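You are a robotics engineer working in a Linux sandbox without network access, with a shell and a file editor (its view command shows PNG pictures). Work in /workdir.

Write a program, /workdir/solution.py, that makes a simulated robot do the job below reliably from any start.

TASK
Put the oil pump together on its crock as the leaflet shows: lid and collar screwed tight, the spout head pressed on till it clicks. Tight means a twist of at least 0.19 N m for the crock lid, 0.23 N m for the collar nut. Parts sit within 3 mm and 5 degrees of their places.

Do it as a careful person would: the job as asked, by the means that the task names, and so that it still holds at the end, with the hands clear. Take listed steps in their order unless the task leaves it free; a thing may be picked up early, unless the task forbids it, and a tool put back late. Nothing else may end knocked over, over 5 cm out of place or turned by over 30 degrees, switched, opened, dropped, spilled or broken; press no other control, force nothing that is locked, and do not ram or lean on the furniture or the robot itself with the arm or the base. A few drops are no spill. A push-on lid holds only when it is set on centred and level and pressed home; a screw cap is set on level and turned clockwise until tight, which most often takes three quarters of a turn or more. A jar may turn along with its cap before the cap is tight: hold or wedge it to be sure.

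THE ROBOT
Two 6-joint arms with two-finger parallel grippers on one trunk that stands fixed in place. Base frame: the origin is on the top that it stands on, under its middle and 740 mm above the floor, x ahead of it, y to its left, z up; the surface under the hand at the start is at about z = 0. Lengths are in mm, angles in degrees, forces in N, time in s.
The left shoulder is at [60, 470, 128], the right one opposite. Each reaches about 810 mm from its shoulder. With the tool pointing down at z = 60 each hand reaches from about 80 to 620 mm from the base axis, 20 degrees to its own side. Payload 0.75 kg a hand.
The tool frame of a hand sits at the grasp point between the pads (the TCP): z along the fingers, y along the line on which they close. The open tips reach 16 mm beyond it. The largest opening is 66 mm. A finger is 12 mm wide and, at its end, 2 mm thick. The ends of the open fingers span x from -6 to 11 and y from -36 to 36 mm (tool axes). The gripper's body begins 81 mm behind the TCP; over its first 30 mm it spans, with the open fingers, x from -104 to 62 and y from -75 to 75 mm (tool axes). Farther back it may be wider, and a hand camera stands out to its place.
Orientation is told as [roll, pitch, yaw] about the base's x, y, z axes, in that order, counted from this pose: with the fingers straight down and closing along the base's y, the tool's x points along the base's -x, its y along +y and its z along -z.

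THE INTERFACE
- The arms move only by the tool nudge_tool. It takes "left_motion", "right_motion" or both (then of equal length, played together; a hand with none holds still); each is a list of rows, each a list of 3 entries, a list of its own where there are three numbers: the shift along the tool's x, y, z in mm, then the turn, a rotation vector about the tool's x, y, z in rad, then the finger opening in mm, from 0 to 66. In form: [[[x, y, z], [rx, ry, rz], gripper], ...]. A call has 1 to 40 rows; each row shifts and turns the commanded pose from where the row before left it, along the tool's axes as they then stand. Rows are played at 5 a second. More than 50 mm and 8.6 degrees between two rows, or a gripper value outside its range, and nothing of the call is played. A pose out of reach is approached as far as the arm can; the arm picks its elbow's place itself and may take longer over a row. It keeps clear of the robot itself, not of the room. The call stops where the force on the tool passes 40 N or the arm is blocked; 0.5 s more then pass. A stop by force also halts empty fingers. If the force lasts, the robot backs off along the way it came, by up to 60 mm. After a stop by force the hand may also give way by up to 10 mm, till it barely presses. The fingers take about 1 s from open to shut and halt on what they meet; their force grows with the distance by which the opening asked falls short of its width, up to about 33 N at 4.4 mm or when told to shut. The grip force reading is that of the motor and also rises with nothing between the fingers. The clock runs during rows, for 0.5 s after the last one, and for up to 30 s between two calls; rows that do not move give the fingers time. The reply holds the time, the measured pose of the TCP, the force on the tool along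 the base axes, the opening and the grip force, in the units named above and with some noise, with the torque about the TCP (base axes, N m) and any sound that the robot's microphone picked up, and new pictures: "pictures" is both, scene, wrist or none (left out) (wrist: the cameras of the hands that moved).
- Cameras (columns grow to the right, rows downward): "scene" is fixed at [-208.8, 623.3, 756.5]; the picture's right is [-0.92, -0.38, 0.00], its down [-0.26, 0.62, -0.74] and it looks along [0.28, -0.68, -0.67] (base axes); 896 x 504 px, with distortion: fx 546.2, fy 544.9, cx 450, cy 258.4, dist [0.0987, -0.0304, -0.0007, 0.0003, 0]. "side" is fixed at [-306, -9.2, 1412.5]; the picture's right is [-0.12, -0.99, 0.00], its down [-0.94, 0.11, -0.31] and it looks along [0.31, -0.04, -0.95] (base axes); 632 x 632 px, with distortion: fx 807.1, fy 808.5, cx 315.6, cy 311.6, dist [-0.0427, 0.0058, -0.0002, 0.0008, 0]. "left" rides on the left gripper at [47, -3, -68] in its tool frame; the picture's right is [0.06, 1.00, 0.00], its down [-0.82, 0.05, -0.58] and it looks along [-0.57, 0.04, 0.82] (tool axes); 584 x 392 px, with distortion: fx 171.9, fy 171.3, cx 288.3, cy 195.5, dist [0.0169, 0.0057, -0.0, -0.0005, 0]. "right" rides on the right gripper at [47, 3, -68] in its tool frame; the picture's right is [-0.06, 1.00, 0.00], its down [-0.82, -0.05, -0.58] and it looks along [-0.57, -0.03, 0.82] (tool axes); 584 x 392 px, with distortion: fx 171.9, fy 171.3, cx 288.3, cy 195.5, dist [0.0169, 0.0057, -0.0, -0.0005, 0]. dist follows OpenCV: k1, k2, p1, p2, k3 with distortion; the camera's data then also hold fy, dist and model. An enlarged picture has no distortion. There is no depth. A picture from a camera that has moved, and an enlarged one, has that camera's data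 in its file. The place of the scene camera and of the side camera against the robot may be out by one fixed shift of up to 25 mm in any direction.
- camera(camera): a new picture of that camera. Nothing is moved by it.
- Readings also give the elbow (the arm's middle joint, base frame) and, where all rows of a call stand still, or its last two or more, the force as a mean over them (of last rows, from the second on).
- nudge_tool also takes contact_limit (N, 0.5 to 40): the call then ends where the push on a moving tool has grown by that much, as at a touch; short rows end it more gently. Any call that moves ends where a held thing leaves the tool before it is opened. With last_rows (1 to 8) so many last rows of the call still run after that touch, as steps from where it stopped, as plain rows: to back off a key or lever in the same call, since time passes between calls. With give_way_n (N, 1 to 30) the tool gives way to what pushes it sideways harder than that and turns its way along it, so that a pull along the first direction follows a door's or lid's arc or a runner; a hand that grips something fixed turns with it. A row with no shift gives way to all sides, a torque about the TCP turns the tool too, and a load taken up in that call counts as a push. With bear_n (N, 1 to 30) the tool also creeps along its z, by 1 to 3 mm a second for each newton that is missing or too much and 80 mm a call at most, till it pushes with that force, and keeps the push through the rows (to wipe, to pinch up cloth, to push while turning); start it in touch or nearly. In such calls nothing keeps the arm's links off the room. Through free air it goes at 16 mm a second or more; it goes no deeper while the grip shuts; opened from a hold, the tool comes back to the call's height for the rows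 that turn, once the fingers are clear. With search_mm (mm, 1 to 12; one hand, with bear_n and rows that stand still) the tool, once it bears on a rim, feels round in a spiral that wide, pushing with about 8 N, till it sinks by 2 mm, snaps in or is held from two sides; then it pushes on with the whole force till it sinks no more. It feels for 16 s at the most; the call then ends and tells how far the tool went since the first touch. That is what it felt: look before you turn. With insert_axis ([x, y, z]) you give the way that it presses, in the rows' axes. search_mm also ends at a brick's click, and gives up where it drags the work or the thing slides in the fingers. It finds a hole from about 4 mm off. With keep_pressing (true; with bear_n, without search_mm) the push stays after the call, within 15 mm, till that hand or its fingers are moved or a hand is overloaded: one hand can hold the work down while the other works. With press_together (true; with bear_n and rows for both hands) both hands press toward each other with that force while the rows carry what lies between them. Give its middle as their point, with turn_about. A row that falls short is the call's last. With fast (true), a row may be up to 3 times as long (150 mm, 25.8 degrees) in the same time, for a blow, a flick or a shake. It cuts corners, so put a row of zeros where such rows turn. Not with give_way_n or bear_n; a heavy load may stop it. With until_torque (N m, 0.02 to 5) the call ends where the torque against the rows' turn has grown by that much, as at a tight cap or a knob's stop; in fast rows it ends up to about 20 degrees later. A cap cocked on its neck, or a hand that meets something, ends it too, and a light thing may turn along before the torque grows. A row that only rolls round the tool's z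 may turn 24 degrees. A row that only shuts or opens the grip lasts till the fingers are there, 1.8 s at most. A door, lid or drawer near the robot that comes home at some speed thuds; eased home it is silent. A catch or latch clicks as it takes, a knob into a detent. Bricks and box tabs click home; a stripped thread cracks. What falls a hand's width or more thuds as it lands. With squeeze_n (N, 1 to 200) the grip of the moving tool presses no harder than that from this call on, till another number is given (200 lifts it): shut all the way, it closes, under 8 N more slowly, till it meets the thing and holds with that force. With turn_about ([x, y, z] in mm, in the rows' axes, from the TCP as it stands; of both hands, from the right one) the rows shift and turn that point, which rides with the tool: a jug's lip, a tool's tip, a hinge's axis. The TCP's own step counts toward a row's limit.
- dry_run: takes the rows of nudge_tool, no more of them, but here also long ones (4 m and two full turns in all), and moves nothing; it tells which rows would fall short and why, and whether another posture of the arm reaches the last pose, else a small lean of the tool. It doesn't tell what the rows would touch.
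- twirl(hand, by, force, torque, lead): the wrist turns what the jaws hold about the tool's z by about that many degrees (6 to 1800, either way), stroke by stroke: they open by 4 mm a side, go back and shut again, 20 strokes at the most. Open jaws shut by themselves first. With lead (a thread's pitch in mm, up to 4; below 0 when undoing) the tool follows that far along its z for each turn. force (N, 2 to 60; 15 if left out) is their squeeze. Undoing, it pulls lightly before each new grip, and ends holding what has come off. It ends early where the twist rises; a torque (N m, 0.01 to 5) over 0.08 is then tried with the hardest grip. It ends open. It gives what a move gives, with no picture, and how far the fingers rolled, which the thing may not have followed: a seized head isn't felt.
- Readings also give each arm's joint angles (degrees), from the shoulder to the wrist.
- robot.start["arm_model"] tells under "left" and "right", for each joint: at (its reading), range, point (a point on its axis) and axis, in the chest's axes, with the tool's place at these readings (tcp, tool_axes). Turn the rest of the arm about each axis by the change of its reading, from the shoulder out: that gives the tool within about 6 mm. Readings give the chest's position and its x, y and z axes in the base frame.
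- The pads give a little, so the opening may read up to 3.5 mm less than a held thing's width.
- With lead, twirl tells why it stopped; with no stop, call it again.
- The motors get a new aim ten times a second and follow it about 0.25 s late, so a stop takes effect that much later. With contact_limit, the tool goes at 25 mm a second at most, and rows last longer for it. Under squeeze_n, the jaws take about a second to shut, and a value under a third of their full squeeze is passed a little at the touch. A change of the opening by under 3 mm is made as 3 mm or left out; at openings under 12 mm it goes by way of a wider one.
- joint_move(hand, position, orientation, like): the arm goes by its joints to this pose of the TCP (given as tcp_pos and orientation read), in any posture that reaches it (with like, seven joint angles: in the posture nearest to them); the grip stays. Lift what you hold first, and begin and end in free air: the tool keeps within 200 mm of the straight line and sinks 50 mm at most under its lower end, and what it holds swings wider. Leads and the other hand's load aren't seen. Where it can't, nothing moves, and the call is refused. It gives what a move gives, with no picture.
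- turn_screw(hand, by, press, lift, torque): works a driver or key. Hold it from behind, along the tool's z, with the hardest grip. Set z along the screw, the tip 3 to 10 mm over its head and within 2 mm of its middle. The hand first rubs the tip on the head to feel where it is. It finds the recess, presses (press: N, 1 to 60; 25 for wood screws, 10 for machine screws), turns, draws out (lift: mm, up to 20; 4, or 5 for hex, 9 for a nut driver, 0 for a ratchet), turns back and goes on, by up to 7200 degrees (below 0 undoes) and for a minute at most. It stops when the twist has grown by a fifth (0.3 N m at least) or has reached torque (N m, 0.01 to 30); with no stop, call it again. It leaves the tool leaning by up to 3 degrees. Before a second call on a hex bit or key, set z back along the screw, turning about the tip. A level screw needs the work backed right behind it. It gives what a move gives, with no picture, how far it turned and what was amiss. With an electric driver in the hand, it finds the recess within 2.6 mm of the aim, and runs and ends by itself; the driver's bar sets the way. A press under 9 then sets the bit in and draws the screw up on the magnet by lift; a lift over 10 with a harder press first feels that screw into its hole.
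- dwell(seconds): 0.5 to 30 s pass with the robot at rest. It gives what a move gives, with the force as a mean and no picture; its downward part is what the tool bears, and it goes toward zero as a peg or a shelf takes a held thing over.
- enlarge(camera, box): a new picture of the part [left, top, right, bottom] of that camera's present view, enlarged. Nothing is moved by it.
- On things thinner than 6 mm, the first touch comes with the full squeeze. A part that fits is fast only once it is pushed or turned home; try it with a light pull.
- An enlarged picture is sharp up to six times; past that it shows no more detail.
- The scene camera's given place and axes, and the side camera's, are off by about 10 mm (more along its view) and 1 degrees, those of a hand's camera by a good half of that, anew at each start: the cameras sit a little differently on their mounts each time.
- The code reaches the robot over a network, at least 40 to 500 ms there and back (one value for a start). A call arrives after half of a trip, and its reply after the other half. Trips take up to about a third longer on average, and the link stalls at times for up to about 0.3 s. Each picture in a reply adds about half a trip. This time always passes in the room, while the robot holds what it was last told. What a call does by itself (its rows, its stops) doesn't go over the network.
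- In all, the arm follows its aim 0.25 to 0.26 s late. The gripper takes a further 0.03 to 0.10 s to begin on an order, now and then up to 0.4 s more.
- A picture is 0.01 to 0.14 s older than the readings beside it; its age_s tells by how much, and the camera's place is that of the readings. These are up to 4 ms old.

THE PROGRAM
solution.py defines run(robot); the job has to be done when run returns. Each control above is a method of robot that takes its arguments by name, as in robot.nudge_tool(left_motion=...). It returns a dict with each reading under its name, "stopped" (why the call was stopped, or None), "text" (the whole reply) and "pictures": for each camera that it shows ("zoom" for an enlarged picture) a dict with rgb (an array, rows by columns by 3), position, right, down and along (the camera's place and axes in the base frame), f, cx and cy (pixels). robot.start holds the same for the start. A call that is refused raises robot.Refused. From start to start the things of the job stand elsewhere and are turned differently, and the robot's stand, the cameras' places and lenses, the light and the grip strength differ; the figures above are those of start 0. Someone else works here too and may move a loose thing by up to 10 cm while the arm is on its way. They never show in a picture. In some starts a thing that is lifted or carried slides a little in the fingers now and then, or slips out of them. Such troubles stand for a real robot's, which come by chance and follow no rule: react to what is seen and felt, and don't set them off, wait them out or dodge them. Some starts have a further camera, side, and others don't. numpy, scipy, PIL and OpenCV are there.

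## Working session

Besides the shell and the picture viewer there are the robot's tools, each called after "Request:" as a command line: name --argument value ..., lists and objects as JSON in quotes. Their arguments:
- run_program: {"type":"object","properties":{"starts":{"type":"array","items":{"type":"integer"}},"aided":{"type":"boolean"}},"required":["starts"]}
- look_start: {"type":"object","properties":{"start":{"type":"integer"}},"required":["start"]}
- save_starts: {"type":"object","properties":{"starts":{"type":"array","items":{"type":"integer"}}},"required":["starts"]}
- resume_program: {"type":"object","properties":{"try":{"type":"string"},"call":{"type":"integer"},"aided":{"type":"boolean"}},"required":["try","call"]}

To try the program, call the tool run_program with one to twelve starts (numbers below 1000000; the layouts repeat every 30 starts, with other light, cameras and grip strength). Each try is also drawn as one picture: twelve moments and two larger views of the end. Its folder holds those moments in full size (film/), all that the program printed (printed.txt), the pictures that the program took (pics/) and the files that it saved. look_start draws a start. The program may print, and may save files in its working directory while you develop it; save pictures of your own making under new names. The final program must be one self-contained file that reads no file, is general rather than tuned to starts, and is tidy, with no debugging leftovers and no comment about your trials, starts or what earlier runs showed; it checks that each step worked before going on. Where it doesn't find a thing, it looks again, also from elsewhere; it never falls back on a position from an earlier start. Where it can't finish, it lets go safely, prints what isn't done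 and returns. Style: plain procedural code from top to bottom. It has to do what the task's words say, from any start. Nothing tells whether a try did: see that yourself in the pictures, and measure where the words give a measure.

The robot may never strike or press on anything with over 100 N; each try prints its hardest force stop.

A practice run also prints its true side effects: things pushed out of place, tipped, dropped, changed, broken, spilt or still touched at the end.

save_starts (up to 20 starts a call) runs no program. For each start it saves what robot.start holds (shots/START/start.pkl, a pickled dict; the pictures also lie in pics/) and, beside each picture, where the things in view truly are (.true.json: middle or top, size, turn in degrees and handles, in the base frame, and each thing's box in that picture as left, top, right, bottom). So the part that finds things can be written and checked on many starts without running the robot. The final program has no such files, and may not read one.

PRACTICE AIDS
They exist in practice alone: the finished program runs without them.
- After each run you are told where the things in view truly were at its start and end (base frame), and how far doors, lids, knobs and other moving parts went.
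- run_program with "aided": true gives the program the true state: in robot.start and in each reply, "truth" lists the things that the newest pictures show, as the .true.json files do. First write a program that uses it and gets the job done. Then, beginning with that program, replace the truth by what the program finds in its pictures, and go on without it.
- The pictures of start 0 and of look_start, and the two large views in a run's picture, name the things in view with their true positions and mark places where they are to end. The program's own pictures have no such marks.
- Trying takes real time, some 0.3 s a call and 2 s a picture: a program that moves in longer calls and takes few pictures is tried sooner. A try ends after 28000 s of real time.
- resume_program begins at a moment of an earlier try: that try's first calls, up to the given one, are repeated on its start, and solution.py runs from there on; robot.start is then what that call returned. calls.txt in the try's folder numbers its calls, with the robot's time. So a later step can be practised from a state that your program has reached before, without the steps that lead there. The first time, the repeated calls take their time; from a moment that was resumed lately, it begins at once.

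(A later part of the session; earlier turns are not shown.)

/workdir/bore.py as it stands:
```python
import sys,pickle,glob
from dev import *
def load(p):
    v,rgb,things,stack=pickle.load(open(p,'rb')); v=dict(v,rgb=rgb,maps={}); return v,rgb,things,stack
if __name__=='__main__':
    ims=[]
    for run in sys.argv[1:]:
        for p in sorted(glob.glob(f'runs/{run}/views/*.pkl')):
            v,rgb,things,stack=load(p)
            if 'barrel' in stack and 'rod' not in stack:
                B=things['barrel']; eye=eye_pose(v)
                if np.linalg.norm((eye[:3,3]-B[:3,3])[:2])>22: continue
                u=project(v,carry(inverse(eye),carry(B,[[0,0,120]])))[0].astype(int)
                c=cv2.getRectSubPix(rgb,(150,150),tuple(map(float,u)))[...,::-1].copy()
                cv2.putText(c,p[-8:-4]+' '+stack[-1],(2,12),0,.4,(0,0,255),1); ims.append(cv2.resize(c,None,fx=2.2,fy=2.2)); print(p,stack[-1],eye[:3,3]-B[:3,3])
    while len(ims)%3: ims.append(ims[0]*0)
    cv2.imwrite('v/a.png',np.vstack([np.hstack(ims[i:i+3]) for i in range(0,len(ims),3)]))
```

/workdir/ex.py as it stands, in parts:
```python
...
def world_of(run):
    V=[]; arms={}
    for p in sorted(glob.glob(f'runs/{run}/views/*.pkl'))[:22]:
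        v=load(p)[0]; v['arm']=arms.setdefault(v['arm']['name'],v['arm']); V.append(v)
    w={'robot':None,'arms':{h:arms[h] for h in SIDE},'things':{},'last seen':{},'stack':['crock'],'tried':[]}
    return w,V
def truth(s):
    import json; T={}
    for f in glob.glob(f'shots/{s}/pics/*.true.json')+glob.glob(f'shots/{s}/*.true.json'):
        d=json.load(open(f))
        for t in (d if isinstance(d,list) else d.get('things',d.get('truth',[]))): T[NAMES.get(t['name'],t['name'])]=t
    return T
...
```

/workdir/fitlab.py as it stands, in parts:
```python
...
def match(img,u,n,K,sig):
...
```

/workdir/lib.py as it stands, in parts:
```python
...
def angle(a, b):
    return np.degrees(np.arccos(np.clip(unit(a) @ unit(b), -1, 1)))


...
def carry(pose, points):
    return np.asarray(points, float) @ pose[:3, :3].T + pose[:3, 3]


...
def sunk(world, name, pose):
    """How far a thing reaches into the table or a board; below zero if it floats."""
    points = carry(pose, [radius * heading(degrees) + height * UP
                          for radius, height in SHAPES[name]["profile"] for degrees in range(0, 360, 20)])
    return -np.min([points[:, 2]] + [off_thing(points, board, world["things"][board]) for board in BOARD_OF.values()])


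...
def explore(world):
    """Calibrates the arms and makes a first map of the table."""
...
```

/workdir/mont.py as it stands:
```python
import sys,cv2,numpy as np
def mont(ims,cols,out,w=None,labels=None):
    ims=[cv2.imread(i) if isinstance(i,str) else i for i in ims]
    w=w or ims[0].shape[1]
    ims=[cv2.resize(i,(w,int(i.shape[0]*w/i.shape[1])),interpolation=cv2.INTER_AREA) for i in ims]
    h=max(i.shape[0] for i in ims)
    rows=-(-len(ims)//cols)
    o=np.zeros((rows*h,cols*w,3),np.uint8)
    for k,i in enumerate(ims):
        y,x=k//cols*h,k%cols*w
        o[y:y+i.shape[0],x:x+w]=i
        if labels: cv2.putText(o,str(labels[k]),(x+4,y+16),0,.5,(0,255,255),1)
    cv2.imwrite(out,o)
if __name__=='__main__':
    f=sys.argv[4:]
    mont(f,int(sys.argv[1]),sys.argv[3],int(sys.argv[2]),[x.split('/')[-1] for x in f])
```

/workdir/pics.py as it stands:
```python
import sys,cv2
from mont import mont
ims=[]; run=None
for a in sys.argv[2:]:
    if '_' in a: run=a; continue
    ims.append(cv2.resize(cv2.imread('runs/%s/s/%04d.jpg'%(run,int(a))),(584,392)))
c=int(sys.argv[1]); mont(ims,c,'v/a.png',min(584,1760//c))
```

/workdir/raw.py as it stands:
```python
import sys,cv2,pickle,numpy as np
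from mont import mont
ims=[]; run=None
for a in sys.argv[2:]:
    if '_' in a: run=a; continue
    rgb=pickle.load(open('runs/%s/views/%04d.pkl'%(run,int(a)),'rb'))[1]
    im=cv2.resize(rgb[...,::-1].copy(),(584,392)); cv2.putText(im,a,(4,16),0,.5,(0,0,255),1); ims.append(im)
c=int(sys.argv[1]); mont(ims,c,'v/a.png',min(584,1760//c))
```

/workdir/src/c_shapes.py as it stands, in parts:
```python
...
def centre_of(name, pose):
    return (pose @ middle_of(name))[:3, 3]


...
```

```bash
cd /workdir && sed -n '/===== collar/,/===== spout/p' runs/035_start34/trace.txt | grep -v "(fit)" | grep -v "fit collar" | cut -c1-200 | head -90
```

```text
[392] ===== collar
[395]   fit crock+lid+barrel+rod [-0.   0.   0.   3.1 -8.8  1. ] 0.71 at [181.7 -26.9 105.1]
[397]   score collar 1 0.36 [173.1 303.5  34.1] tilt 85 sunk -1.0
[397]   score collar 1 0.58 [170.8 302.7  41.5] tilt 93 sunk -7.0
[397]   score collar 1 0.40 [171.8 328.1  44.1] tilt 93 sunk -9.6
[397]   score collar 1 0.66 [172.7 324.2  36.5] tilt 85 sunk -3.4
[398]   score collar 1 0.71 [172.6 324.1  36.1] tilt 85 sunk -3.0
[398]   score collar 1 0.70 [172.8 324.2  36.9] tilt 85 sunk -3.8
[398]   score collar 1 0.68 [171.1 301.7  38. ] tilt 95 sunk -2.9
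[398]   score collar 1 0.62 [171.  303.6  50.8] tilt 94 sunk -16.0
[399] plan collar left price 22.4 straight depth 8 lean 48 tilt 45 13 66.0 [ 58.   15.5 122.2  -4.8  88.4 -44.4] 1.2s
[401]   score collar 1 0.25 [171.2 322.8  36.4] tilt 84 sunk -3.3
[401]   score collar 1 0.33 [158.  327.5  16.6] tilt 90 sunk 16.5
[401]   score collar 1 0.29 [171.1 300.4  39.6] tilt 95 sunk -4.5
[401]   score collar 1 0.30 [163.9 303.7  31.4] tilt 96 sunk 1.7
[401]   EXC Mishap('the collar is no longer where it was')
[401]   truth collar [112.0, 138.0, 19.0] yaw 173.0 tilt 0 [8.0, 31.0] {}
[401]   truth crock [187.0, -21.0, 54.0] yaw -90.0 tilt 0 [0.0, 108.0] {}
[402]   grip 66 -> 65.9 0.1
[403]   lift_off 35 from 84.1 by 26.0
[403] KEPT w_collar_403
[403] ===== collar
[405]   score collar 1 0.66 [172.5 327.1  46.5] tilt 85 sunk -13.4
[405]   score collar 1 0.70 [172.5 326.   43.1] tilt 83 sunk -10.1
[405]   score collar 1 0.65 [171.1 303.6  45.4] tilt 97 sunk -9.8
[405]   score collar 1 0.59 [170.8 305.   51.5] tilt 95 sunk -16.4
[406] plan collar left price 20.0 straight depth 8 lean 36 tilt 50 13 66.0 [ 65.1  16.3 121.9 -12.   91.8 147.5] 1.0s
[408]   score collar 1 0.25 [175.1 330.   43.6] tilt 84 sunk -10.6
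[408]   score collar 1 0.27 [174.1 327.   44.1] tilt 79 sunk -11.4
[408]   score collar 1 0.26 [174.1 309.3  45.4] tilt 96 sunk -10.1
[408]   score collar 1 0.29 [175.1 302.5  52. ] tilt 121 sunk -10.8
[408]   EXC Mishap('the collar is no longer where it was')
[408]   truth collar [112.0, 138.0, 19.0] yaw 173.0 tilt 0 [8.0, 31.0] {}
[408]   truth crock [187.0, -21.0, 54.0] yaw -90.0 tilt 0 [0.0, 108.0] {}
[409]   grip 66 -> 65.9 0.0
[410]   lift_off 35 from 87.9 by 28.7
[410] KEPT w_collar_410
[410] ===== collar
[412]   score collar 1 0.68 [172.3 325.8  44.7] tilt 84 sunk -11.6
[412]   score collar 1 0.65 [172.4 327.   50.5] tilt 85 sunk -17.4
[412]   score collar 1 0.64 [170.7 303.5  47.1] tilt 96 sunk -11.6
[412]   score collar 1 0.59 [170.5 304.8  53.9] tilt 95 sunk -18.7
[413] plan collar left price 19.9 straight depth 11 lean 36 tilt 48 14 66.0 [ 68.8  14.6 122.9 -14.8  90.3 -22.4] 1.0s
[415]   score collar 1 0.22 [173.2 327.1  41.5] tilt 80 sunk -8.7
[415]   score collar 1 0.21 [179.  324.9  41.1] tilt 76 sunk -8.7
[415]   score collar 1 0.24 [165.5 305.   46.1] tilt 99 sunk -9.8
[415]   score collar 1 0.28 [169.1 302.1  44.1] tilt 106 sunk -5.7
[415]   EXC Mishap('the collar is no longer where it was')
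[415]   truth collar [112.0, 138.0, 19.0] yaw 173.0 tilt 0 [8.0, 31.0] {}
[415]   truth crock [187.0, -21.0, 54.0] yaw -90.0 tilt 0 [0.0, 108.0] {}
[416]   grip 66 -> 65.9 0.0
[417]   lift_off 35 from 91.1 by 26.7
[417] KEPT w_collar_417
[417] ===== collar
[419]   score collar 1 0.67 [172.5 326.3  46.3] tilt 83 sunk -13.3
[419]   score collar 1 0.68 [172.5 326.   44.5] tilt 84 sunk -11.5
[419]   score collar 1 0.65 [171.  303.5  46.1] tilt 96 sunk -10.5
[419]   score collar 1 0.63 [170.6 305.5  57.7] tilt 96 sunk -22.3
[420] plan collar left price 22.3 straight depth 8 lean 60 tilt 36 13 66.0 [ 51.5   7.2 126.7   0.6  83.3 129.5] 1.1s
[422]   score collar 1 0.20 [172.6 320.6  46.6] tilt 87 sunk -13.4
[422]   score collar 1 0.21 [173.1 320.1  47. ] tilt 88 sunk -13.8
[422]   score collar 1 0.22 [168.3 305.3  44. ] tilt 95 sunk -8.9
[422]   score collar 1 0.31 [175.3 300.3  52.8] tilt 86 sunk -19.7
[422]   EXC Mishap('the collar is no longer where it was')
[422]   truth collar [112.0, 138.0, 19.0] yaw 173.0 tilt 0 [8.0, 31.0] {}
[422]   truth crock [187.0, -21.0, 54.0] yaw -90.0 tilt 0 [0.0, 108.0] {}
[423]   grip 66 -> 65.9 0.0
[424]   lift_off 35 from 98.3 by 28.7
[424] KEPT w_collar_424
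[424] ===== collar
[426]   score collar 1 0.61 [172.4 325.7  42.5] tilt 85 sunk -9.5
[426]   score collar 1 0.66 [172.8 327.1  51.9] tilt 85 sunk -18.8
[426]   score collar 1 0.65 [170.9 303.   43.4] tilt 96 sunk -7.9
[426]   score collar 1 0.61 [170.6 304.9  54.7] tilt 95 sunk -19.5
[432]   score collar 3 0.92 [109.3 135.3  14.6] tilt 0 sunk -6.5
[432]   score collar 3 0.36 [123.9 144.8  11.2] tilt 11 sunk 1.6
[432]   score collar 3 0.41 [179.2 297.9  17. ] tilt 86 sunk 16.1
[432]   score collar 3 0.41 [ 79.8 340.9   2.7] tilt 90 sunk 22.5
[434]   score collar 1 1.01 [108.6 132.7  11.1] tilt 1 sunk -2.9
[434]   score collar 1 1.05 [109.9 130.1   9. ] tilt 6 sunk 1.8
[434]   score collar 1 0.80 [108.5 132.4  33.7] tilt 179 sunk -3.1
[434]   score collar 1 0.73 [106.2 138.1  48.8] tilt 162 sunk -11.6
[435] plan collar left price 8.3 straight depth 8 lean 0 tilt 6 13 66.0 [ 83.3   6.5 124.   -6.3  44.9  29.1] 1.4s
[437]   score collar 1 1.07 [109.1 133.5  10.2] tilt 0 sunk -2.1
[437]   score collar 1 1.07 [109.1 133.5  10.1] tilt 0 sunk -2.1
[437]   score collar 1 0.75 [108.4 134.4  32.7] tilt 176 sunk -0.7
[437]   score collar 1 0.76 [106.8 137.1  30.7] tilt 143 sunk 10.5
[442]   settle 5 [  7.9  -1.6 -13.2] -> [-0.  -0.6  0.1  0.6 -0.4 -0.8]
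[448]   glide True 71->39 now 39.9 lag [ 0.2  2.   0.8 -0.6 -0.2  0.8] lat 3.3 Fz [2, 4, 4, 4, 4, 4]
[451]   glide True 39->31 now 30.5 lag [-0.5 -0.  -0.7] lat 0.9 Fz [5, 4, 3]
```

```bash
cd /workdir && python pics.py 2 035_start35 223 181 035_start34 398 434; cat ex.py; python ex.py 035_start34 | cut -c1-200
```

```text
# offline explore from the saved survey of a run
from bore import *
import resource
def world_of(run):
    V=[]; arms={}
    for p in sorted(glob.glob(f'runs/{run}/views/*.pkl'))[:22]:
        v=load(p)[0]; v['arm']=arms.setdefault(v['arm']['name'],v['arm']); V.append(v)
    w={'robot':None,'arms':{h:arms[h] for h in SIDE},'things':{},'last seen':{},'stack':['crock'],'tried':[]}
    return w,V
def truth(s):
    import json; T={}
    for f in glob.glob(f'shots/{s}/pics/*.true.json')+glob.glob(f'shots/{s}/*.true.json'):
        d=json.load(open(f))
        for t in (d if isinstance(d,list) else d.get('things',d.get('truth',[]))): T[NAMES.get(t['name'],t['name'])]=t
    return T
if __name__=='__main__':
  for run in sys.argv[1:]:
    w,V=world_of(run); box=[V]; lib.survey=lambda w:box.pop(); del V; t=time.time(); lib.explore(w); T=truth(int(run.split('start')[1])%30)
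    out=[]
    for n in ['crock',*STEPS]:
        p=w['things'][n]; c=centre_of(n,p) if n!='spout' else carry(p,[30,0,16]); out.append('%s %.0f/%.0f'%(n,np.linalg.norm((c-T[n]['centre'])[:2]),angle(p[:3,2],UP)-T[n]['tilt']*(n!='ball')))
    print(run,'%.0fs %d MB'%(time.time()-t,resource.getrusage(0).ru_maxrss/1024),' '.join(out),flush=True)
035_start34 20s 277 MB crock 176/0 lid 134/41 barrel 9/0 ball 8/0 spring 8/-0 rod 9/0 collar 183/80 spout 6/1
```

View /workdir/v/a.png

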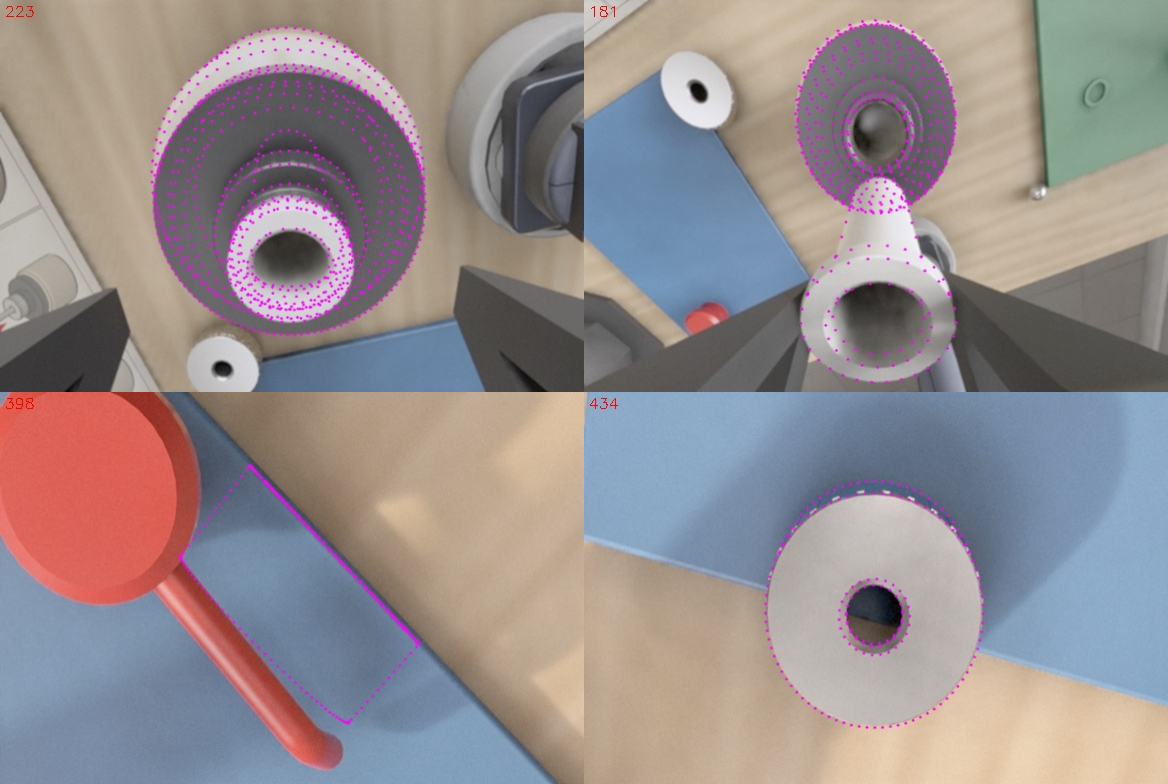

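```bash
cd /workdir && head -30 runs/035_start34/trace.txt | cut -c1-160; ls runs/035_start34/views | head -24 | tr '\n' ' '; python raw.py 3 035_start34 3 6 9 12 18 21 4 7 22
```

```text
[34]   calibration support 0.66
[34] KEPT w_lid_34
[34] ===== lid
[37]   fit crock [  0.    0.   -0.    8.7 -11.4 -47.8] 0.31 at [233.  140.4 -47.6]
[43]   score crock 3 0.53 [181.  -26.3   0.8] tilt 0 sunk -0.8
[43]   score crock 3 0.42 [233.1 122.5   0. ] tilt 0 sunk 8.0
[45]   fit crock [-0.  -0.  -0.   0.5  0.4  2.2] 0.68 at [181.5 -25.9   2.2]
[47]   fit lid [-0.   0.  -0.  -0.8 -1.9 -0.1] 0.25 at [107.3 114.4   1.3]
[47]   (fit) lid [ 0.7  0.7 -0.7  0.8 -1.2 -9.4] 0.17
[47]   score lid 1 0.41 [107.8 113.3  -8.2] tilt 41 sunk 41.2
[47]   (fit) lid [  0.8   4.5  -3.9   0.1  -3.3 -10.7] 0.17
[47]   score lid 1 0.39 [105.9 113.3  -9.5] tilt 41 sunk 42.8
[53]   score lid 3 0.83 [237.9 130.8  10.3] tilt 1 sunk -1.9
[53]   score lid 3 0.33 [124.2 150.8  -8.8] tilt 18 sunk 25.6
[55]   fit lid [-0.   0.  -0.   1.7 -0.6 -0. ] 0.86 at [239.6 130.2  10.3]
[55]   (fit) lid [-1.5  0.4 -0.   0.1  0.  -0.3] 0.73
[55]   score lid 1 0.94 [239.5 129.6   9.9] tilt 1 sunk -1.4
[55]   (fit) lid [-1.5  0.4 -0.   1.8 -0.6 -0.3] 0.73
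[55]   score lid 1 0.94 [239.5 129.6  10. ] tilt 1 sunk -1.4
[56] plan lid left price 11.8 straight depth 11 lean 0 tilt 1 28.5 66 [ 61.7  13.7 108.7  -1.4  57.9   4.2] 1.2s
[58]   fit lid [ 0.  -0.   0.   0.1  0.6  0. ] 0.85 at [239.6 130.3  10. ]
[58]   (fit) lid [ 0.2  0.1 -0.1  0.   0.1  0.2] 0.72
[58]   score lid 1 0.95 [239.6 130.4  10.2] tilt 0 sunk -1.8
[58]   (fit) lid [ 0.2  0.1 -0.1  0.1  0.7  0.2] 0.72
[58]   score lid 1 0.95 [239.6 130.4  10.2] tilt 0 sunk -1.8
[60]   settle 2 [ -5.8  -0.4 -20.1] -> [-0.1 -0.1 -0.1 -0.2 -0.9 -0.3]
[66]   glide True 90->58 now 58.0 lag [-0.3  0.   0.8 -0.7 -0.6  0.3] lat 1.2 Fz [4, 5, 4, 3, 4, 4]
[69]   glide True 58->50 now 50.7 lag [-0.9  0.6  1. ] lat 0.9 Fz [1, 3, 4]
[70]   settle 1 [-0.7 -0.1 -1. ] -> [ 0.1  0.  -0.1 -0.5 -0.1 -0.7]
[71]   grip 0 -> 51.5 33.3
0003.pkl 0004.pkl 0006.pkl 0007.pkl 0009.pkl 0010.pkl 0012.pkl 0013.pkl 0015.pkl 0016.pkl 0018.pkl 0019.pkl 0021.pkl 0022.pkl 0024.pkl 0025.pkl 0027.pkl 0028.pkl 0030.pkl 0031.pkl 0033.pkl 0034.pkl 0037.pkl 0039.pkl 
```

View /workdir/v/a.png

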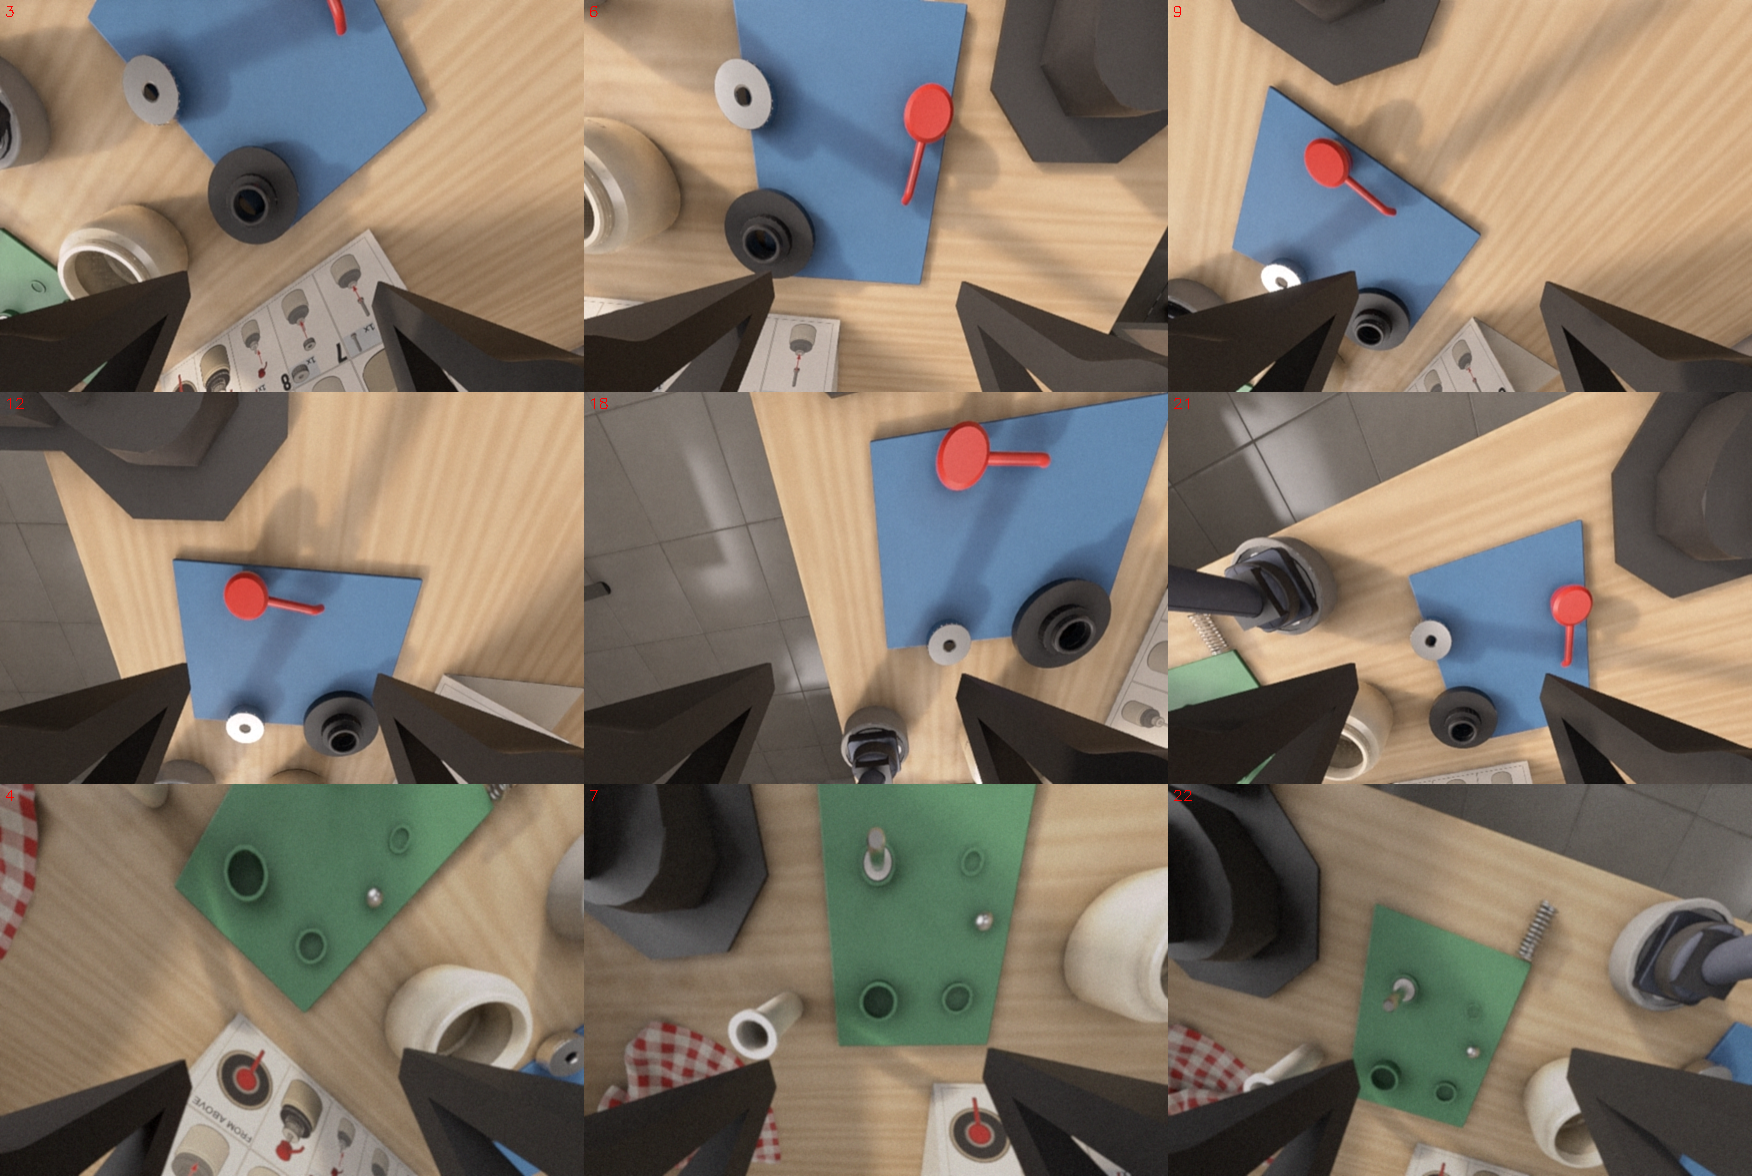

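```bash
cd /workdir && cat > t24.py <<'EOF'
from ex import *
for run in sys.argv[1:]:
    w,V=world_of(run); T=truth(int(run.split('start')[1])%30); box=[V]; lib.survey=lambda w:box.pop()
    rec={}; old=lib.fit_resting
    def fr(w,views,name,pose,reaches):
        s,p=old(w,views,name,pose,reaches); 
        if name!='leaflet':
            c=centre_of(name,p) if name!='spout' else carry(p,[30,0,16]); rec.setdefault(name,[]).append((s,np.linalg.norm((c-T[name]['centre'])[:2]),sunk(w,name,p),abs(angle(p[:3,2],UP)-T[name]['tilt'])*(name!='ball')))
        return s,p
    lib.fit_resting=fr; lib.explore(w); lib.fit_resting=old
    out=[]
    for n,L in rec.items():
        good=[x for x in L if x[1]<20 and (x[3]<25 or x[3]>155 and n=='spring')]; bad=[x for x in L if x not in good]
        g=max(good) if good else (0,0,0); b=max(bad) if bad else (0,0,0)
        out.append('%s %.2f/%.2f(%.0f,%.0f)%s'%(n,g[0],b[0],b[1],b[2],'!!' if g[0]<b[0]+.1 else ''))
    print(run,' '.join(out),flush=True)
EOF
ls -d runs/03[2-5]_start* | sed 's/runs\///' | while read r; do [ -f runs/$r/views/0003.pkl ] && echo $r; done > v/runs.txt; wc -l v/runs.txt; (python t24.py $(awk 'NR%2' v/runs.txt) > v/p1.txt & python t24.py $(awk 'NR%2==0' v/runs.txt) > v/p2.txt; wait); cat v/p1.txt v/p2.txt | sort
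```

```text
40 v/runs.txt
032_start0 crock 0.59/0.42(199,8) spout 1.17/0.68(6,7) lid 0.87/0.42(227,31) collar 0.78/0.57(14,2) barrel 0.87/0.43(236,22) rod 1.09/0.52(145,8) spring 0.93/0.61(18,1) ball 0.84/0.00(43,4)
032_start1 crock 0.52/0.25(28,1) spout 1.10/0.78(8,5) lid 0.87/0.43(168,38) collar 0.78/0.51(12,13) barrel 0.97/0.40(138,0) rod 1.02/0.37(180,4) spring 0.90/0.45(235,-0) ball 0.92/0.70(291,0)
032_start10 crock 0.56/0.26(21,1) spout 1.13/0.63(9,6) lid 0.88/0.42(143,24) collar 0.96/0.46(14,29) barrel 0.96/0.50(326,11) rod 1.00/0.44(293,-4) spring 0.84/0.43(199,0) ball 0.94/0.53(387,0)
032_start12 crock 0.53/0.46(172,8)!! spout 1.21/0.67(4,4) lid 1.00/0.00(0,0) collar 0.96/0.60(3,13) barrel 1.01/0.48(65,20) rod 1.05/0.48(141,8) spring 0.88/0.55(18,9) ball 0.94/0.56(348,0)
032_start14 crock 0.56/0.42(170,8) spout 1.16/0.65(9,4) lid 0.88/0.44(142,32) collar 0.89/0.59(18,-13) barrel 0.99/0.44(127,10) rod 1.10/0.59(299,4) spring 0.82/0.44(322,-1) ball 0.98/0.60(365,0)
032_start16 crock 0.61/0.00(0,0) spout 1.11/0.74(6,2) lid 0.89/0.45(199,25) collar 0.94/0.58(11,-1) barrel 1.00/0.62(360,6) rod 1.10/0.58(130,8) spring 0.98/0.53(13,9) ball 0.82/0.71(366,0)
032_start17 crock 0.51/0.37(197,8) spout 1.15/0.64(3,5) lid 0.84/0.40(113,43) collar 0.86/0.55(8,12) barrel 0.99/0.43(236,0) rod 1.13/0.49(243,6) spring 0.59/0.39(115,9) ball 0.87/0.53(410,0)
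032_start2 crock 0.44/0.49(162,8)!! spout 1.18/0.67(1,3) lid 0.00/0.43(202,26)!! collar 0.00/0.44(220,3)!! barrel 0.95/0.42(142,13) rod 1.05/0.51(98,0) spring 0.84/0.50(24,9) ball 0.78/0.56(283,0)
032_start4 crock 0.43/0.43(178,8)!! spout 1.13/0.67(10,2) lid 0.92/0.44(135,35) collar 0.97/0.57(12,3) barrel 1.04/0.65(258,11) rod 1.12/0.45(243,6) spring 0.82/0.57(5,-1) ball 0.89/0.68(331,0)
032_start7 crock 0.52/0.33(35,0) spout 1.07/0.56(8,2) lid 0.71/0.18(85,27) collar 0.68/0.25(182,10) barrel 0.90/0.31(306,9) rod 1.07/0.40(257,10) spring 0.97/0.48(16,8) ball 1.07/0.68(262,0)
032_start8 crock 0.51/0.42(224,8)!! spout 1.11/0.61(8,5) lid 0.86/0.46(144,34) collar 0.85/0.50(32,-14) barrel 0.97/0.47(293,0) rod 1.10/0.51(288,2) spring 0.96/0.57(24,-0) ball 0.96/0.59(296,0)
032_start9 crock 0.56/0.23(21,-0) spout 1.17/0.77(1,4) lid 0.87/0.41(124,40) collar 0.91/0.59(7,6) barrel 0.98/0.40(237,0) rod 1.13/0.60(285,5) spring 0.88/0.64(12,-1) ball 0.88/0.60(336,0)
033_start0 crock 0.60/0.42(199,8) spout 1.18/0.68(7,4) lid 0.87/0.42(226,30) collar 0.78/0.54(13,0) barrel 0.87/0.54(316,6) rod 1.09/0.50(145,8) spring 0.94/0.59(18,1) ball 0.85/0.00(43,4)
033_start10 crock 0.56/0.25(21,1) spout 1.13/0.64(8,5) lid 0.87/0.40(143,25) collar 0.95/0.45(13,28) barrel 0.96/0.45(130,24) rod 1.01/0.35(92,0) spring 0.86/0.44(353,-1) ball 0.89/0.49(387,0)
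033_start11 crock 0.53/0.45(198,8)!! spout 1.10/0.54(10,4) lid 0.89/0.42(174,22) collar 0.90/0.52(9,15) barrel 1.01/0.40(151,16) rod 1.01/0.42(194,14) spring 0.88/0.38(14,0) ball 0.74/0.00(159,4)
033_start12 crock 0.52/0.46(172,8)!! spout 1.21/0.68(4,4) lid 0.99/0.00(0,0) collar 0.96/0.63(6,6) barrel 0.83/0.49(190,0) rod 1.05/0.49(140,8) spring 0.88/0.55(18,9) ball 0.94/0.57(348,0)
033_start14 crock 0.56/0.42(170,8) spout 1.15/0.66(10,3) lid 0.89/0.44(141,32) collar 0.88/0.61(18,-13) barrel 0.98/0.45(126,9) rod 1.09/0.59(297,5) spring 0.80/0.46(322,-1) ball 0.96/0.60(365,0)
033_start18 crock 0.00/0.36(55,-0)!! spout 1.18/0.67(11,1) lid 0.94/0.42(200,30) collar 0.87/0.56(7,-1) barrel 0.94/0.60(302,6) rod 1.07/0.60(237,5) spring 0.96/0.49(14,0) ball 1.02/0.67(398,0)
033_start2 crock 0.44/0.49(162,8)!! spout 1.19/0.68(1,4) lid 0.00/0.47(202,29)!! collar 0.00/0.43(212,3)!! barrel 0.95/0.42(144,11) rod 1.06/0.54(105,-0) spring 0.84/0.49(24,9) ball 0.76/0.54(284,0)
033_start9 crock 0.56/0.00(0,0) spout 1.17/0.77(1,4) lid 0.87/0.40(124,40) collar 0.92/0.57(7,6) barrel 0.98/0.44(242,0) rod 1.13/0.61(164,0) spring 0.86/0.63(12,-1) ball 0.87/0.61(336,0)
034_start13 crock 0.52/0.00(0,0) spout 1.07/0.64(3,2) lid 0.89/0.30(99,11) collar 0.81/0.58(11,3) barrel 0.89/0.53(215,-0) rod 1.06/0.55(112,-5) spring 0.84/0.49(18,1) ball 0.90/0.58(353,0)
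034_start14 crock 0.56/0.41(170,8) spout 1.16/0.65(6,3) lid 0.88/0.44(141,32) collar 0.88/0.61(17,-11) barrel 0.99/0.45(126,10) rod 1.10/0.58(301,4) spring 0.80/0.51(23,-1) ball 0.95/0.60(365,0)
034_start15 crock 0.53/0.43(200,8) spout 1.02/0.68(15,0) lid 0.89/0.42(183,27) collar 0.81/0.50(9,1) barrel 0.99/0.51(342,14) rod 1.10/0.58(236,5) spring 0.98/0.58(14,9) ball 1.10/0.72(364,0)
034_start17 crock 0.51/0.37(199,8) spout 1.14/0.67(3,6) lid 0.85/0.40(113,42) collar 0.88/0.57(6,7) barrel 1.00/0.39(135,-0) rod 1.12/0.46(242,6) spring 0.72/0.39(115,9) ball 0.82/0.00(66,4)
034_start19 crock 0.55/0.34(54,0) spout 1.17/0.69(2,5) lid 0.92/0.39(149,30) collar 0.90/0.55(7,17) barrel 0.87/0.46(91,-0) rod 0.99/0.55(114,-1) spring 0.77/0.56(24,0) ball 1.06/0.69(362,0)
034_start35 crock 0.55/0.31(42,0) spout 1.16/0.65(9,5) lid 0.83/0.27(102,2) collar 0.85/0.39(210,15) barrel 0.91/0.47(146,-0) rod 1.02/0.33(145,8) spring 0.80/0.48(15,0) ball 1.00/0.64(424,0)
034_start36 crock 0.54/0.44(163,9)!! spout 1.12/0.70(9,4) lid 1.03/0.00(0,0) collar 0.97/0.60(1,11) barrel 0.88/0.39(72,25) rod 0.98/0.60(146,1) spring 0.78/0.40(34,-1) ball 1.02/0.63(352,0)
034_start4 crock 0.63/0.43(183,8) spout 1.13/0.64(7,2) lid 0.91/0.43(133,34) collar 0.96/0.56(7,3) barrel 0.99/0.65(255,11) rod 1.10/0.41(240,-3) spring 0.85/0.58(17,-1) ball 0.90/0.00(53,4)
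034_start5 crock 0.50/0.00(0,0) spout 1.17/0.65(6,5) lid 0.94/0.42(116,11) collar 0.91/0.56(4,4) barrel 0.93/0.37(149,0) rod 1.10/0.56(188,1) spring 0.94/0.51(14,-0) ball 0.93/0.66(383,0)
034_start6 crock 0.65/0.44(165,8) spout 1.19/0.77(9,2) lid 1.06/0.00(0,0) collar 0.98/0.59(2,24) barrel 0.94/0.58(188,0) rod 1.10/0.56(248,5) spring 0.92/0.49(409,-1) ball 0.97/0.65(348,0)
035_start34 crock 0.38/0.44(176,8)!! spout 1.17/0.70(1,2) lid 0.00/0.45(134,32)!! collar 0.00/0.52(183,19)!! barrel 0.87/0.44(275,13) rod 1.00/0.46(132,17) spring 0.78/0.49(12,-1) ball 1.02/0.70(332,0)
035_start35 crock 0.55/0.30(43,1) spout 1.16/0.65(10,5) lid 0.86/0.30(104,3) collar 0.89/0.28(27,7) barrel 0.90/0.50(151,-0) rod 1.02/0.35(145,8) spring 0.79/0.51(15,-0) ball 1.00/0.63(425,0)
035_start39 crock 0.56/0.00(0,0) spout 0.93/0.83(3,6)!! lid 0.81/0.46(123,34) collar 0.83/0.57(4,6) barrel 0.97/0.51(244,0) rod 1.10/0.56(286,3) spring 0.70/0.61(13,-1)!! ball 0.88/0.65(330,-0)
035_start42 crock 0.66/0.42(171,8) spout 1.15/0.60(4,3) lid 1.02/0.41(143,38) collar 0.97/0.63(3,19) barrel 0.90/0.54(69,17) rod 1.13/0.56(111,-6) spring 1.02/0.55(27,9) ball 1.00/0.61(347,0)
035_start44 crock 0.50/0.47(171,8)!! spout 1.22/0.68(5,2) lid 0.94/0.45(141,35) collar 0.93/0.57(5,12) barrel 0.89/0.43(127,8) rod 1.05/0.54(111,-2) spring 0.77/0.40(319,-1) ball 0.91/0.66(374,0)
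035_start45 crock 0.48/0.43(201,8)!! spout 1.03/0.71(15,-0) lid 0.89/0.43(182,28) collar 0.87/0.53(10,-0) barrel 0.92/0.41(120,10) rod 1.03/0.58(237,6) spring 0.81/0.51(15,9) ball 1.08/0.70(364,0)
035_start47 crock 0.46/0.43(201,8)!! spout 1.14/0.70(4,4) lid 0.90/0.35(107,17) collar 0.87/0.50(8,4) barrel 0.84/0.44(117,0) rod 1.03/0.56(270,-7) spring 0.59/0.33(56,0) ball 1.03/0.52(398,0)
035_start5 crock 0.51/0.00(0,0) spout 1.18/0.74(6,2) lid 0.94/0.31(109,14) collar 0.92/0.57(5,5) barrel 0.94/0.44(150,0) rod 1.11/0.57(195,6) spring 0.96/0.53(14,-0) ball 0.93/0.65(383,0)
035_start65 crock 0.52/0.28(39,0) spout 1.15/0.64(8,6) lid 0.90/0.28(102,-2) collar 0.90/0.46(9,2) barrel 0.90/0.52(150,-0) rod 1.06/0.35(143,8) spring 0.88/0.60(231,7) ball 0.91/0.58(422,0)
035_start66 crock 0.46/0.41(164,8)!! spout 1.04/0.69(10,5) lid 0.91/0.00(0,0) collar 0.85/0.56(16,13) barrel 0.90/0.42(190,-0) rod 1.05/0.30(140,8) spring 0.85/0.47(410,-1) ball 0.97/0.61(349,0)
```

```bash
cd /workdir && cat t18.py bore.py; cat > t25.py <<'EOF'
import re,glob,sys,collections,numpy as np
S=collections.defaultdict(list)
for f in sorted(glob.glob('runs/03[2-9]_start*/trace.txt')+glob.glob('runs/0[4-9]*_start*/trace.txt')):
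    best={}
    for l in open(f):
        m=re.match(r'\[(\d+)\]   score (\w+) 1 ([-\d.]+) \[(.*)\] tilt (\d+) sunk ([-\d.]+)',l)
        if m:
            k=(int(m[1]),m[2]); best[k]=max(best.get(k,(-9,)),(float(m[3])-abs(float(m[6]))/100,float(m[3]),int(m[5]),float(m[6])))
        m=re.match(r'\[(\d+)\]   coil ([-\d.]+)',l)
        if m:
            k=(int(m[1]),'spring'); best[k]=max(best.get(k,(-9,)),(float(m[2]),float(m[2]),90,0))
    for (n,name),b in best.items(): S[name+('L' if 45<b[2]<135 else '')].append((b[1],f[5:-10].replace('_start','_'),n,b[3]))
for k,L in sorted(S.items()):
    L.sort(); print(k,len(L),' '.join('%.2f(%s:%d,%.0f)'%x for x in L[:14]),'median %.2f'%np.median([x[0] for x in L]),'sunk',np.percentile([x[3] for x in L if x[0]>.8] or [0],[0,5,95,100]).round(1))
EOF
python t25.py
```

```text
import re,glob
for f in sorted(glob.glob('runs/03[23]_*/trace.txt')):
    L=open(f).read().split('\n'); out=[]
    for i,l in enumerate(L):
        m=re.match(r'\[(\d+)\]   on_stack (\w+) (\w+)',l)
        if m and m[2] not in('ball','spring'):
            s=[float(re.search(r'\] (0\.\d\d)',x[8:])[1]) for x in L[max(i-6,0):i] if re.match(r'\[%s\]\s+\(?fit\)? %s '%(m[1],m[2]),x)][-4:]
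            out.append('%s%s:%s'%(m[2],'' if m[3]=='True' else '!',max(s) if s else '-'))
    print(f[5:-10],*out)
import sys,pickle,glob
from dev import *
def load(p):
    v,rgb,things,stack=pickle.load(open(p,'rb')); v=dict(v,rgb=rgb,maps={}); return v,rgb,things,stack
if __name__=='__main__':
    ims=[]
    for run in sys.argv[1:]:
        for p in sorted(glob.glob(f'runs/{run}/views/*.pkl')):
            v,rgb,things,stack=load(p)
            if 'barrel' in stack and 'rod' not in stack:
                B=things['barrel']; eye=eye_pose(v)
                if np.linalg.norm((eye[:3,3]-B[:3,3])[:2])>22: continue
                u=project(v,carry(inverse(eye),carry(B,[[0,0,120]])))[0].astype(int)
                c=cv2.getRectSubPix(rgb,(150,150),tuple(map(float,u)))[...,::-1].copy()
                cv2.putText(c,p[-8:-4]+' '+stack[-1],(2,12),0,.4,(0,0,255),1); ims.append(cv2.resize(c,None,fx=2.2,fy=2.2)); print(p,stack[-1],eye[:3,3]-B[:3,3])
    while len(ims)%3: ims.append(ims[0]*0)
    cv2.imwrite('v/a.png',np.vstack([np.hstack(ims[i:i+3]) for i in range(0,len(ims),3)]))
ball 66 0.54(035_66:234,0) 0.55(033_11:231,0) 0.55(035_47:232,0) 0.58(035_65:223,0) 0.60(033_14:227,0) 0.60(034_5:244,0) 0.60(035_5:234,0) 0.61(032_8:218,-0) 0.61(034_14:260,0) 0.62(032_16:222,0) 0.62(032_17:438,0) 0.62(033_10:228,0) 0.62(033_18:237,0) 0.62(033_2:273,0) median 0.68 sunk [ 0.  0. -0.  0.]
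barrel 87 0.21(035_35:370,0) 0.22(035_35:302,0) 0.23(035_35:235,6) 0.23(035_35:506,0) 0.24(035_35:437,0) 0.28(035_35:351,-0) 0.32(035_35:283,-0) 0.34(035_35:415,0) 0.34(035_35:426,-0) 0.34(035_35:482,0) 0.35(035_35:278,-0) 0.35(035_35:495,0) 0.35(035_35:561,-0) 0.36(035_35:291,0) median 0.86 sunk [-1.  -0.8  1.   1.3]
barrelL 45 0.21(035_35:308,2) 0.23(035_35:554,15) 0.27(035_35:286,-0) 0.28(035_35:556,-1) 0.30(035_35:240,9) 0.30(035_35:353,5) 0.30(035_35:375,11) 0.31(035_35:420,10) 0.31(035_35:443,8) 0.32(035_35:511,7) 0.33(035_35:489,6) 0.35(035_35:285,-3) 0.36(035_35:289,11) 0.38(035_35:281,-4) median 0.42 sunk [-0.7 -0.2  6.3  6.8]
collar 67 0.14(033_2:440,-0) 0.15(032_8:409,2) 0.16(033_0:393,-0) 0.74(034_14:416,4) 0.76(032_7:397,2) 0.82(034_36:454,1) 0.89(032_7:394,-0) 0.92(033_18:402,2) 0.95(033_2:448,6) 0.95(035_66:398,2) 1.00(033_10:394,-3) 1.00(033_11:395,-3) 1.03(034_15:402,-4) 1.03(034_17:390,-1) median 1.07 sunk [-3.8 -3.3  3.3  6. ]
collarL 10 0.22(035_34:422,-9) 0.28(035_34:415,-6) 0.29(035_34:408,-11) 0.30(035_34:401,2) 0.65(035_34:426,-8) 0.66(035_34:397,-3) 0.68(035_34:412,-12) 0.68(035_34:419,-12) 0.70(035_34:405,-10) 0.71(035_34:398,-3) median 0.66 sunk [0. 0. 0. 0.]
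lid 80 0.02(032_1:46,1) 0.20(034_19:42,3) 0.22(034_19:46,3) 0.28(032_1:42,11) 0.39(033_2:57,21) 0.40(033_2:47,31) 0.41(035_34:47,41) 0.47(033_2:55,25) 0.73(032_7:42,-1) 0.77(034_19:57,4) 0.79(032_7:39,-1) 0.82(034_19:54,2) 0.87(034_35:42,-2) 0.87(035_39:42,-0) median 0.94 sunk [-3.1 -2.2  0.3  1.8]
rod 66 0.12(033_14:531,-0) 0.13(033_14:598,0) 0.14(033_14:463,0) 0.30(033_14:506,8) 0.30(033_14:573,8) 0.37(033_14:641,8) 0.38(033_14:582,-0) 0.39(033_14:516,-0) 0.97(035_66:333,8) 0.97(035_66:336,8) 0.98(034_36:392,8) 0.98(035_34:336,8) 0.99(034_19:377,8) 1.01(033_11:332,8) median 1.04 sunk [7.8 7.9 8.2 8.2]
rodL 29 0.26(033_14:529,11) 0.32(033_14:571,1) 0.36(033_14:579,-3) 0.40(033_14:576,4) 0.45(033_14:461,9) 0.46(033_14:509,4) 0.49(033_14:512,13) 0.50(033_14:593,-4) 0.52(033_14:513,24) 0.52(033_14:595,7) 0.54(033_14:596,9) 0.55(033_14:459,-1) 0.55(033_14:527,0) 0.55(033_14:569,3) median 0.55 sunk [-0.5 -0.3  5.9  7.8]
spout 52 1.14(032_1:537,2) 1.14(032_7:520,2) 1.15(032_7:523,-0) 1.18(032_16:513,-1) 1.19(032_16:510,-1) 1.19(035_39:540,0) 1.20(033_10:509,-1) 1.21(033_9:515,-0) 1.21(034_17:522,-1) 1.21(034_19:565,1) 1.21(035_39:536,1) 1.22(034_4:542,-1) 1.22(035_66:527,-1) 1.23(034_36:622,-1) median 1.25 sunk [-2.1 -1.6  1.5  2. ]
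spoutL 4 1.03(035_45:577,0) 1.04(034_15:544,-0) 1.21(035_45:580,-1) 1.24(034_15:547,-3) median 1.12 sunk [-2.8 -2.6  0.3  0.5]
spring 87 0.01(032_17:543,-1) 0.01(032_17:607,-1) 0.01(032_17:671,-1) 0.01(032_17:735,-1) 0.01(032_17:861,-1) 0.08(032_17:752,6) 0.09(032_17:558,5) 0.10(032_17:624,8) 0.11(032_17:496,8) 0.12(032_17:688,8) 0.12(032_17:816,9) 0.23(032_17:669,-1) 0.23(032_17:733,-1) 0.25(032_17:541,-1) median 0.86 sunk [-1.1 -0.9  8.2  8.9]
springL 69 0.28(032_17:545,0) 0.28(032_17:673,0) 0.28(032_17:737,-0) 0.28(032_17:799,-0) 0.29(032_17:609,0) 0.29(032_17:801,0) 0.29(035_44:294,0) 0.30(032_17:865,0) 0.41(032_17:684,0) 0.43(032_17:854,0) 0.44(035_44:293,0) 0.45(032_17:556,-0) 0.46(032_17:494,-0) 0.47(032_17:622,0) median 0.59 sunk [0. 0. 0. 0.]
```

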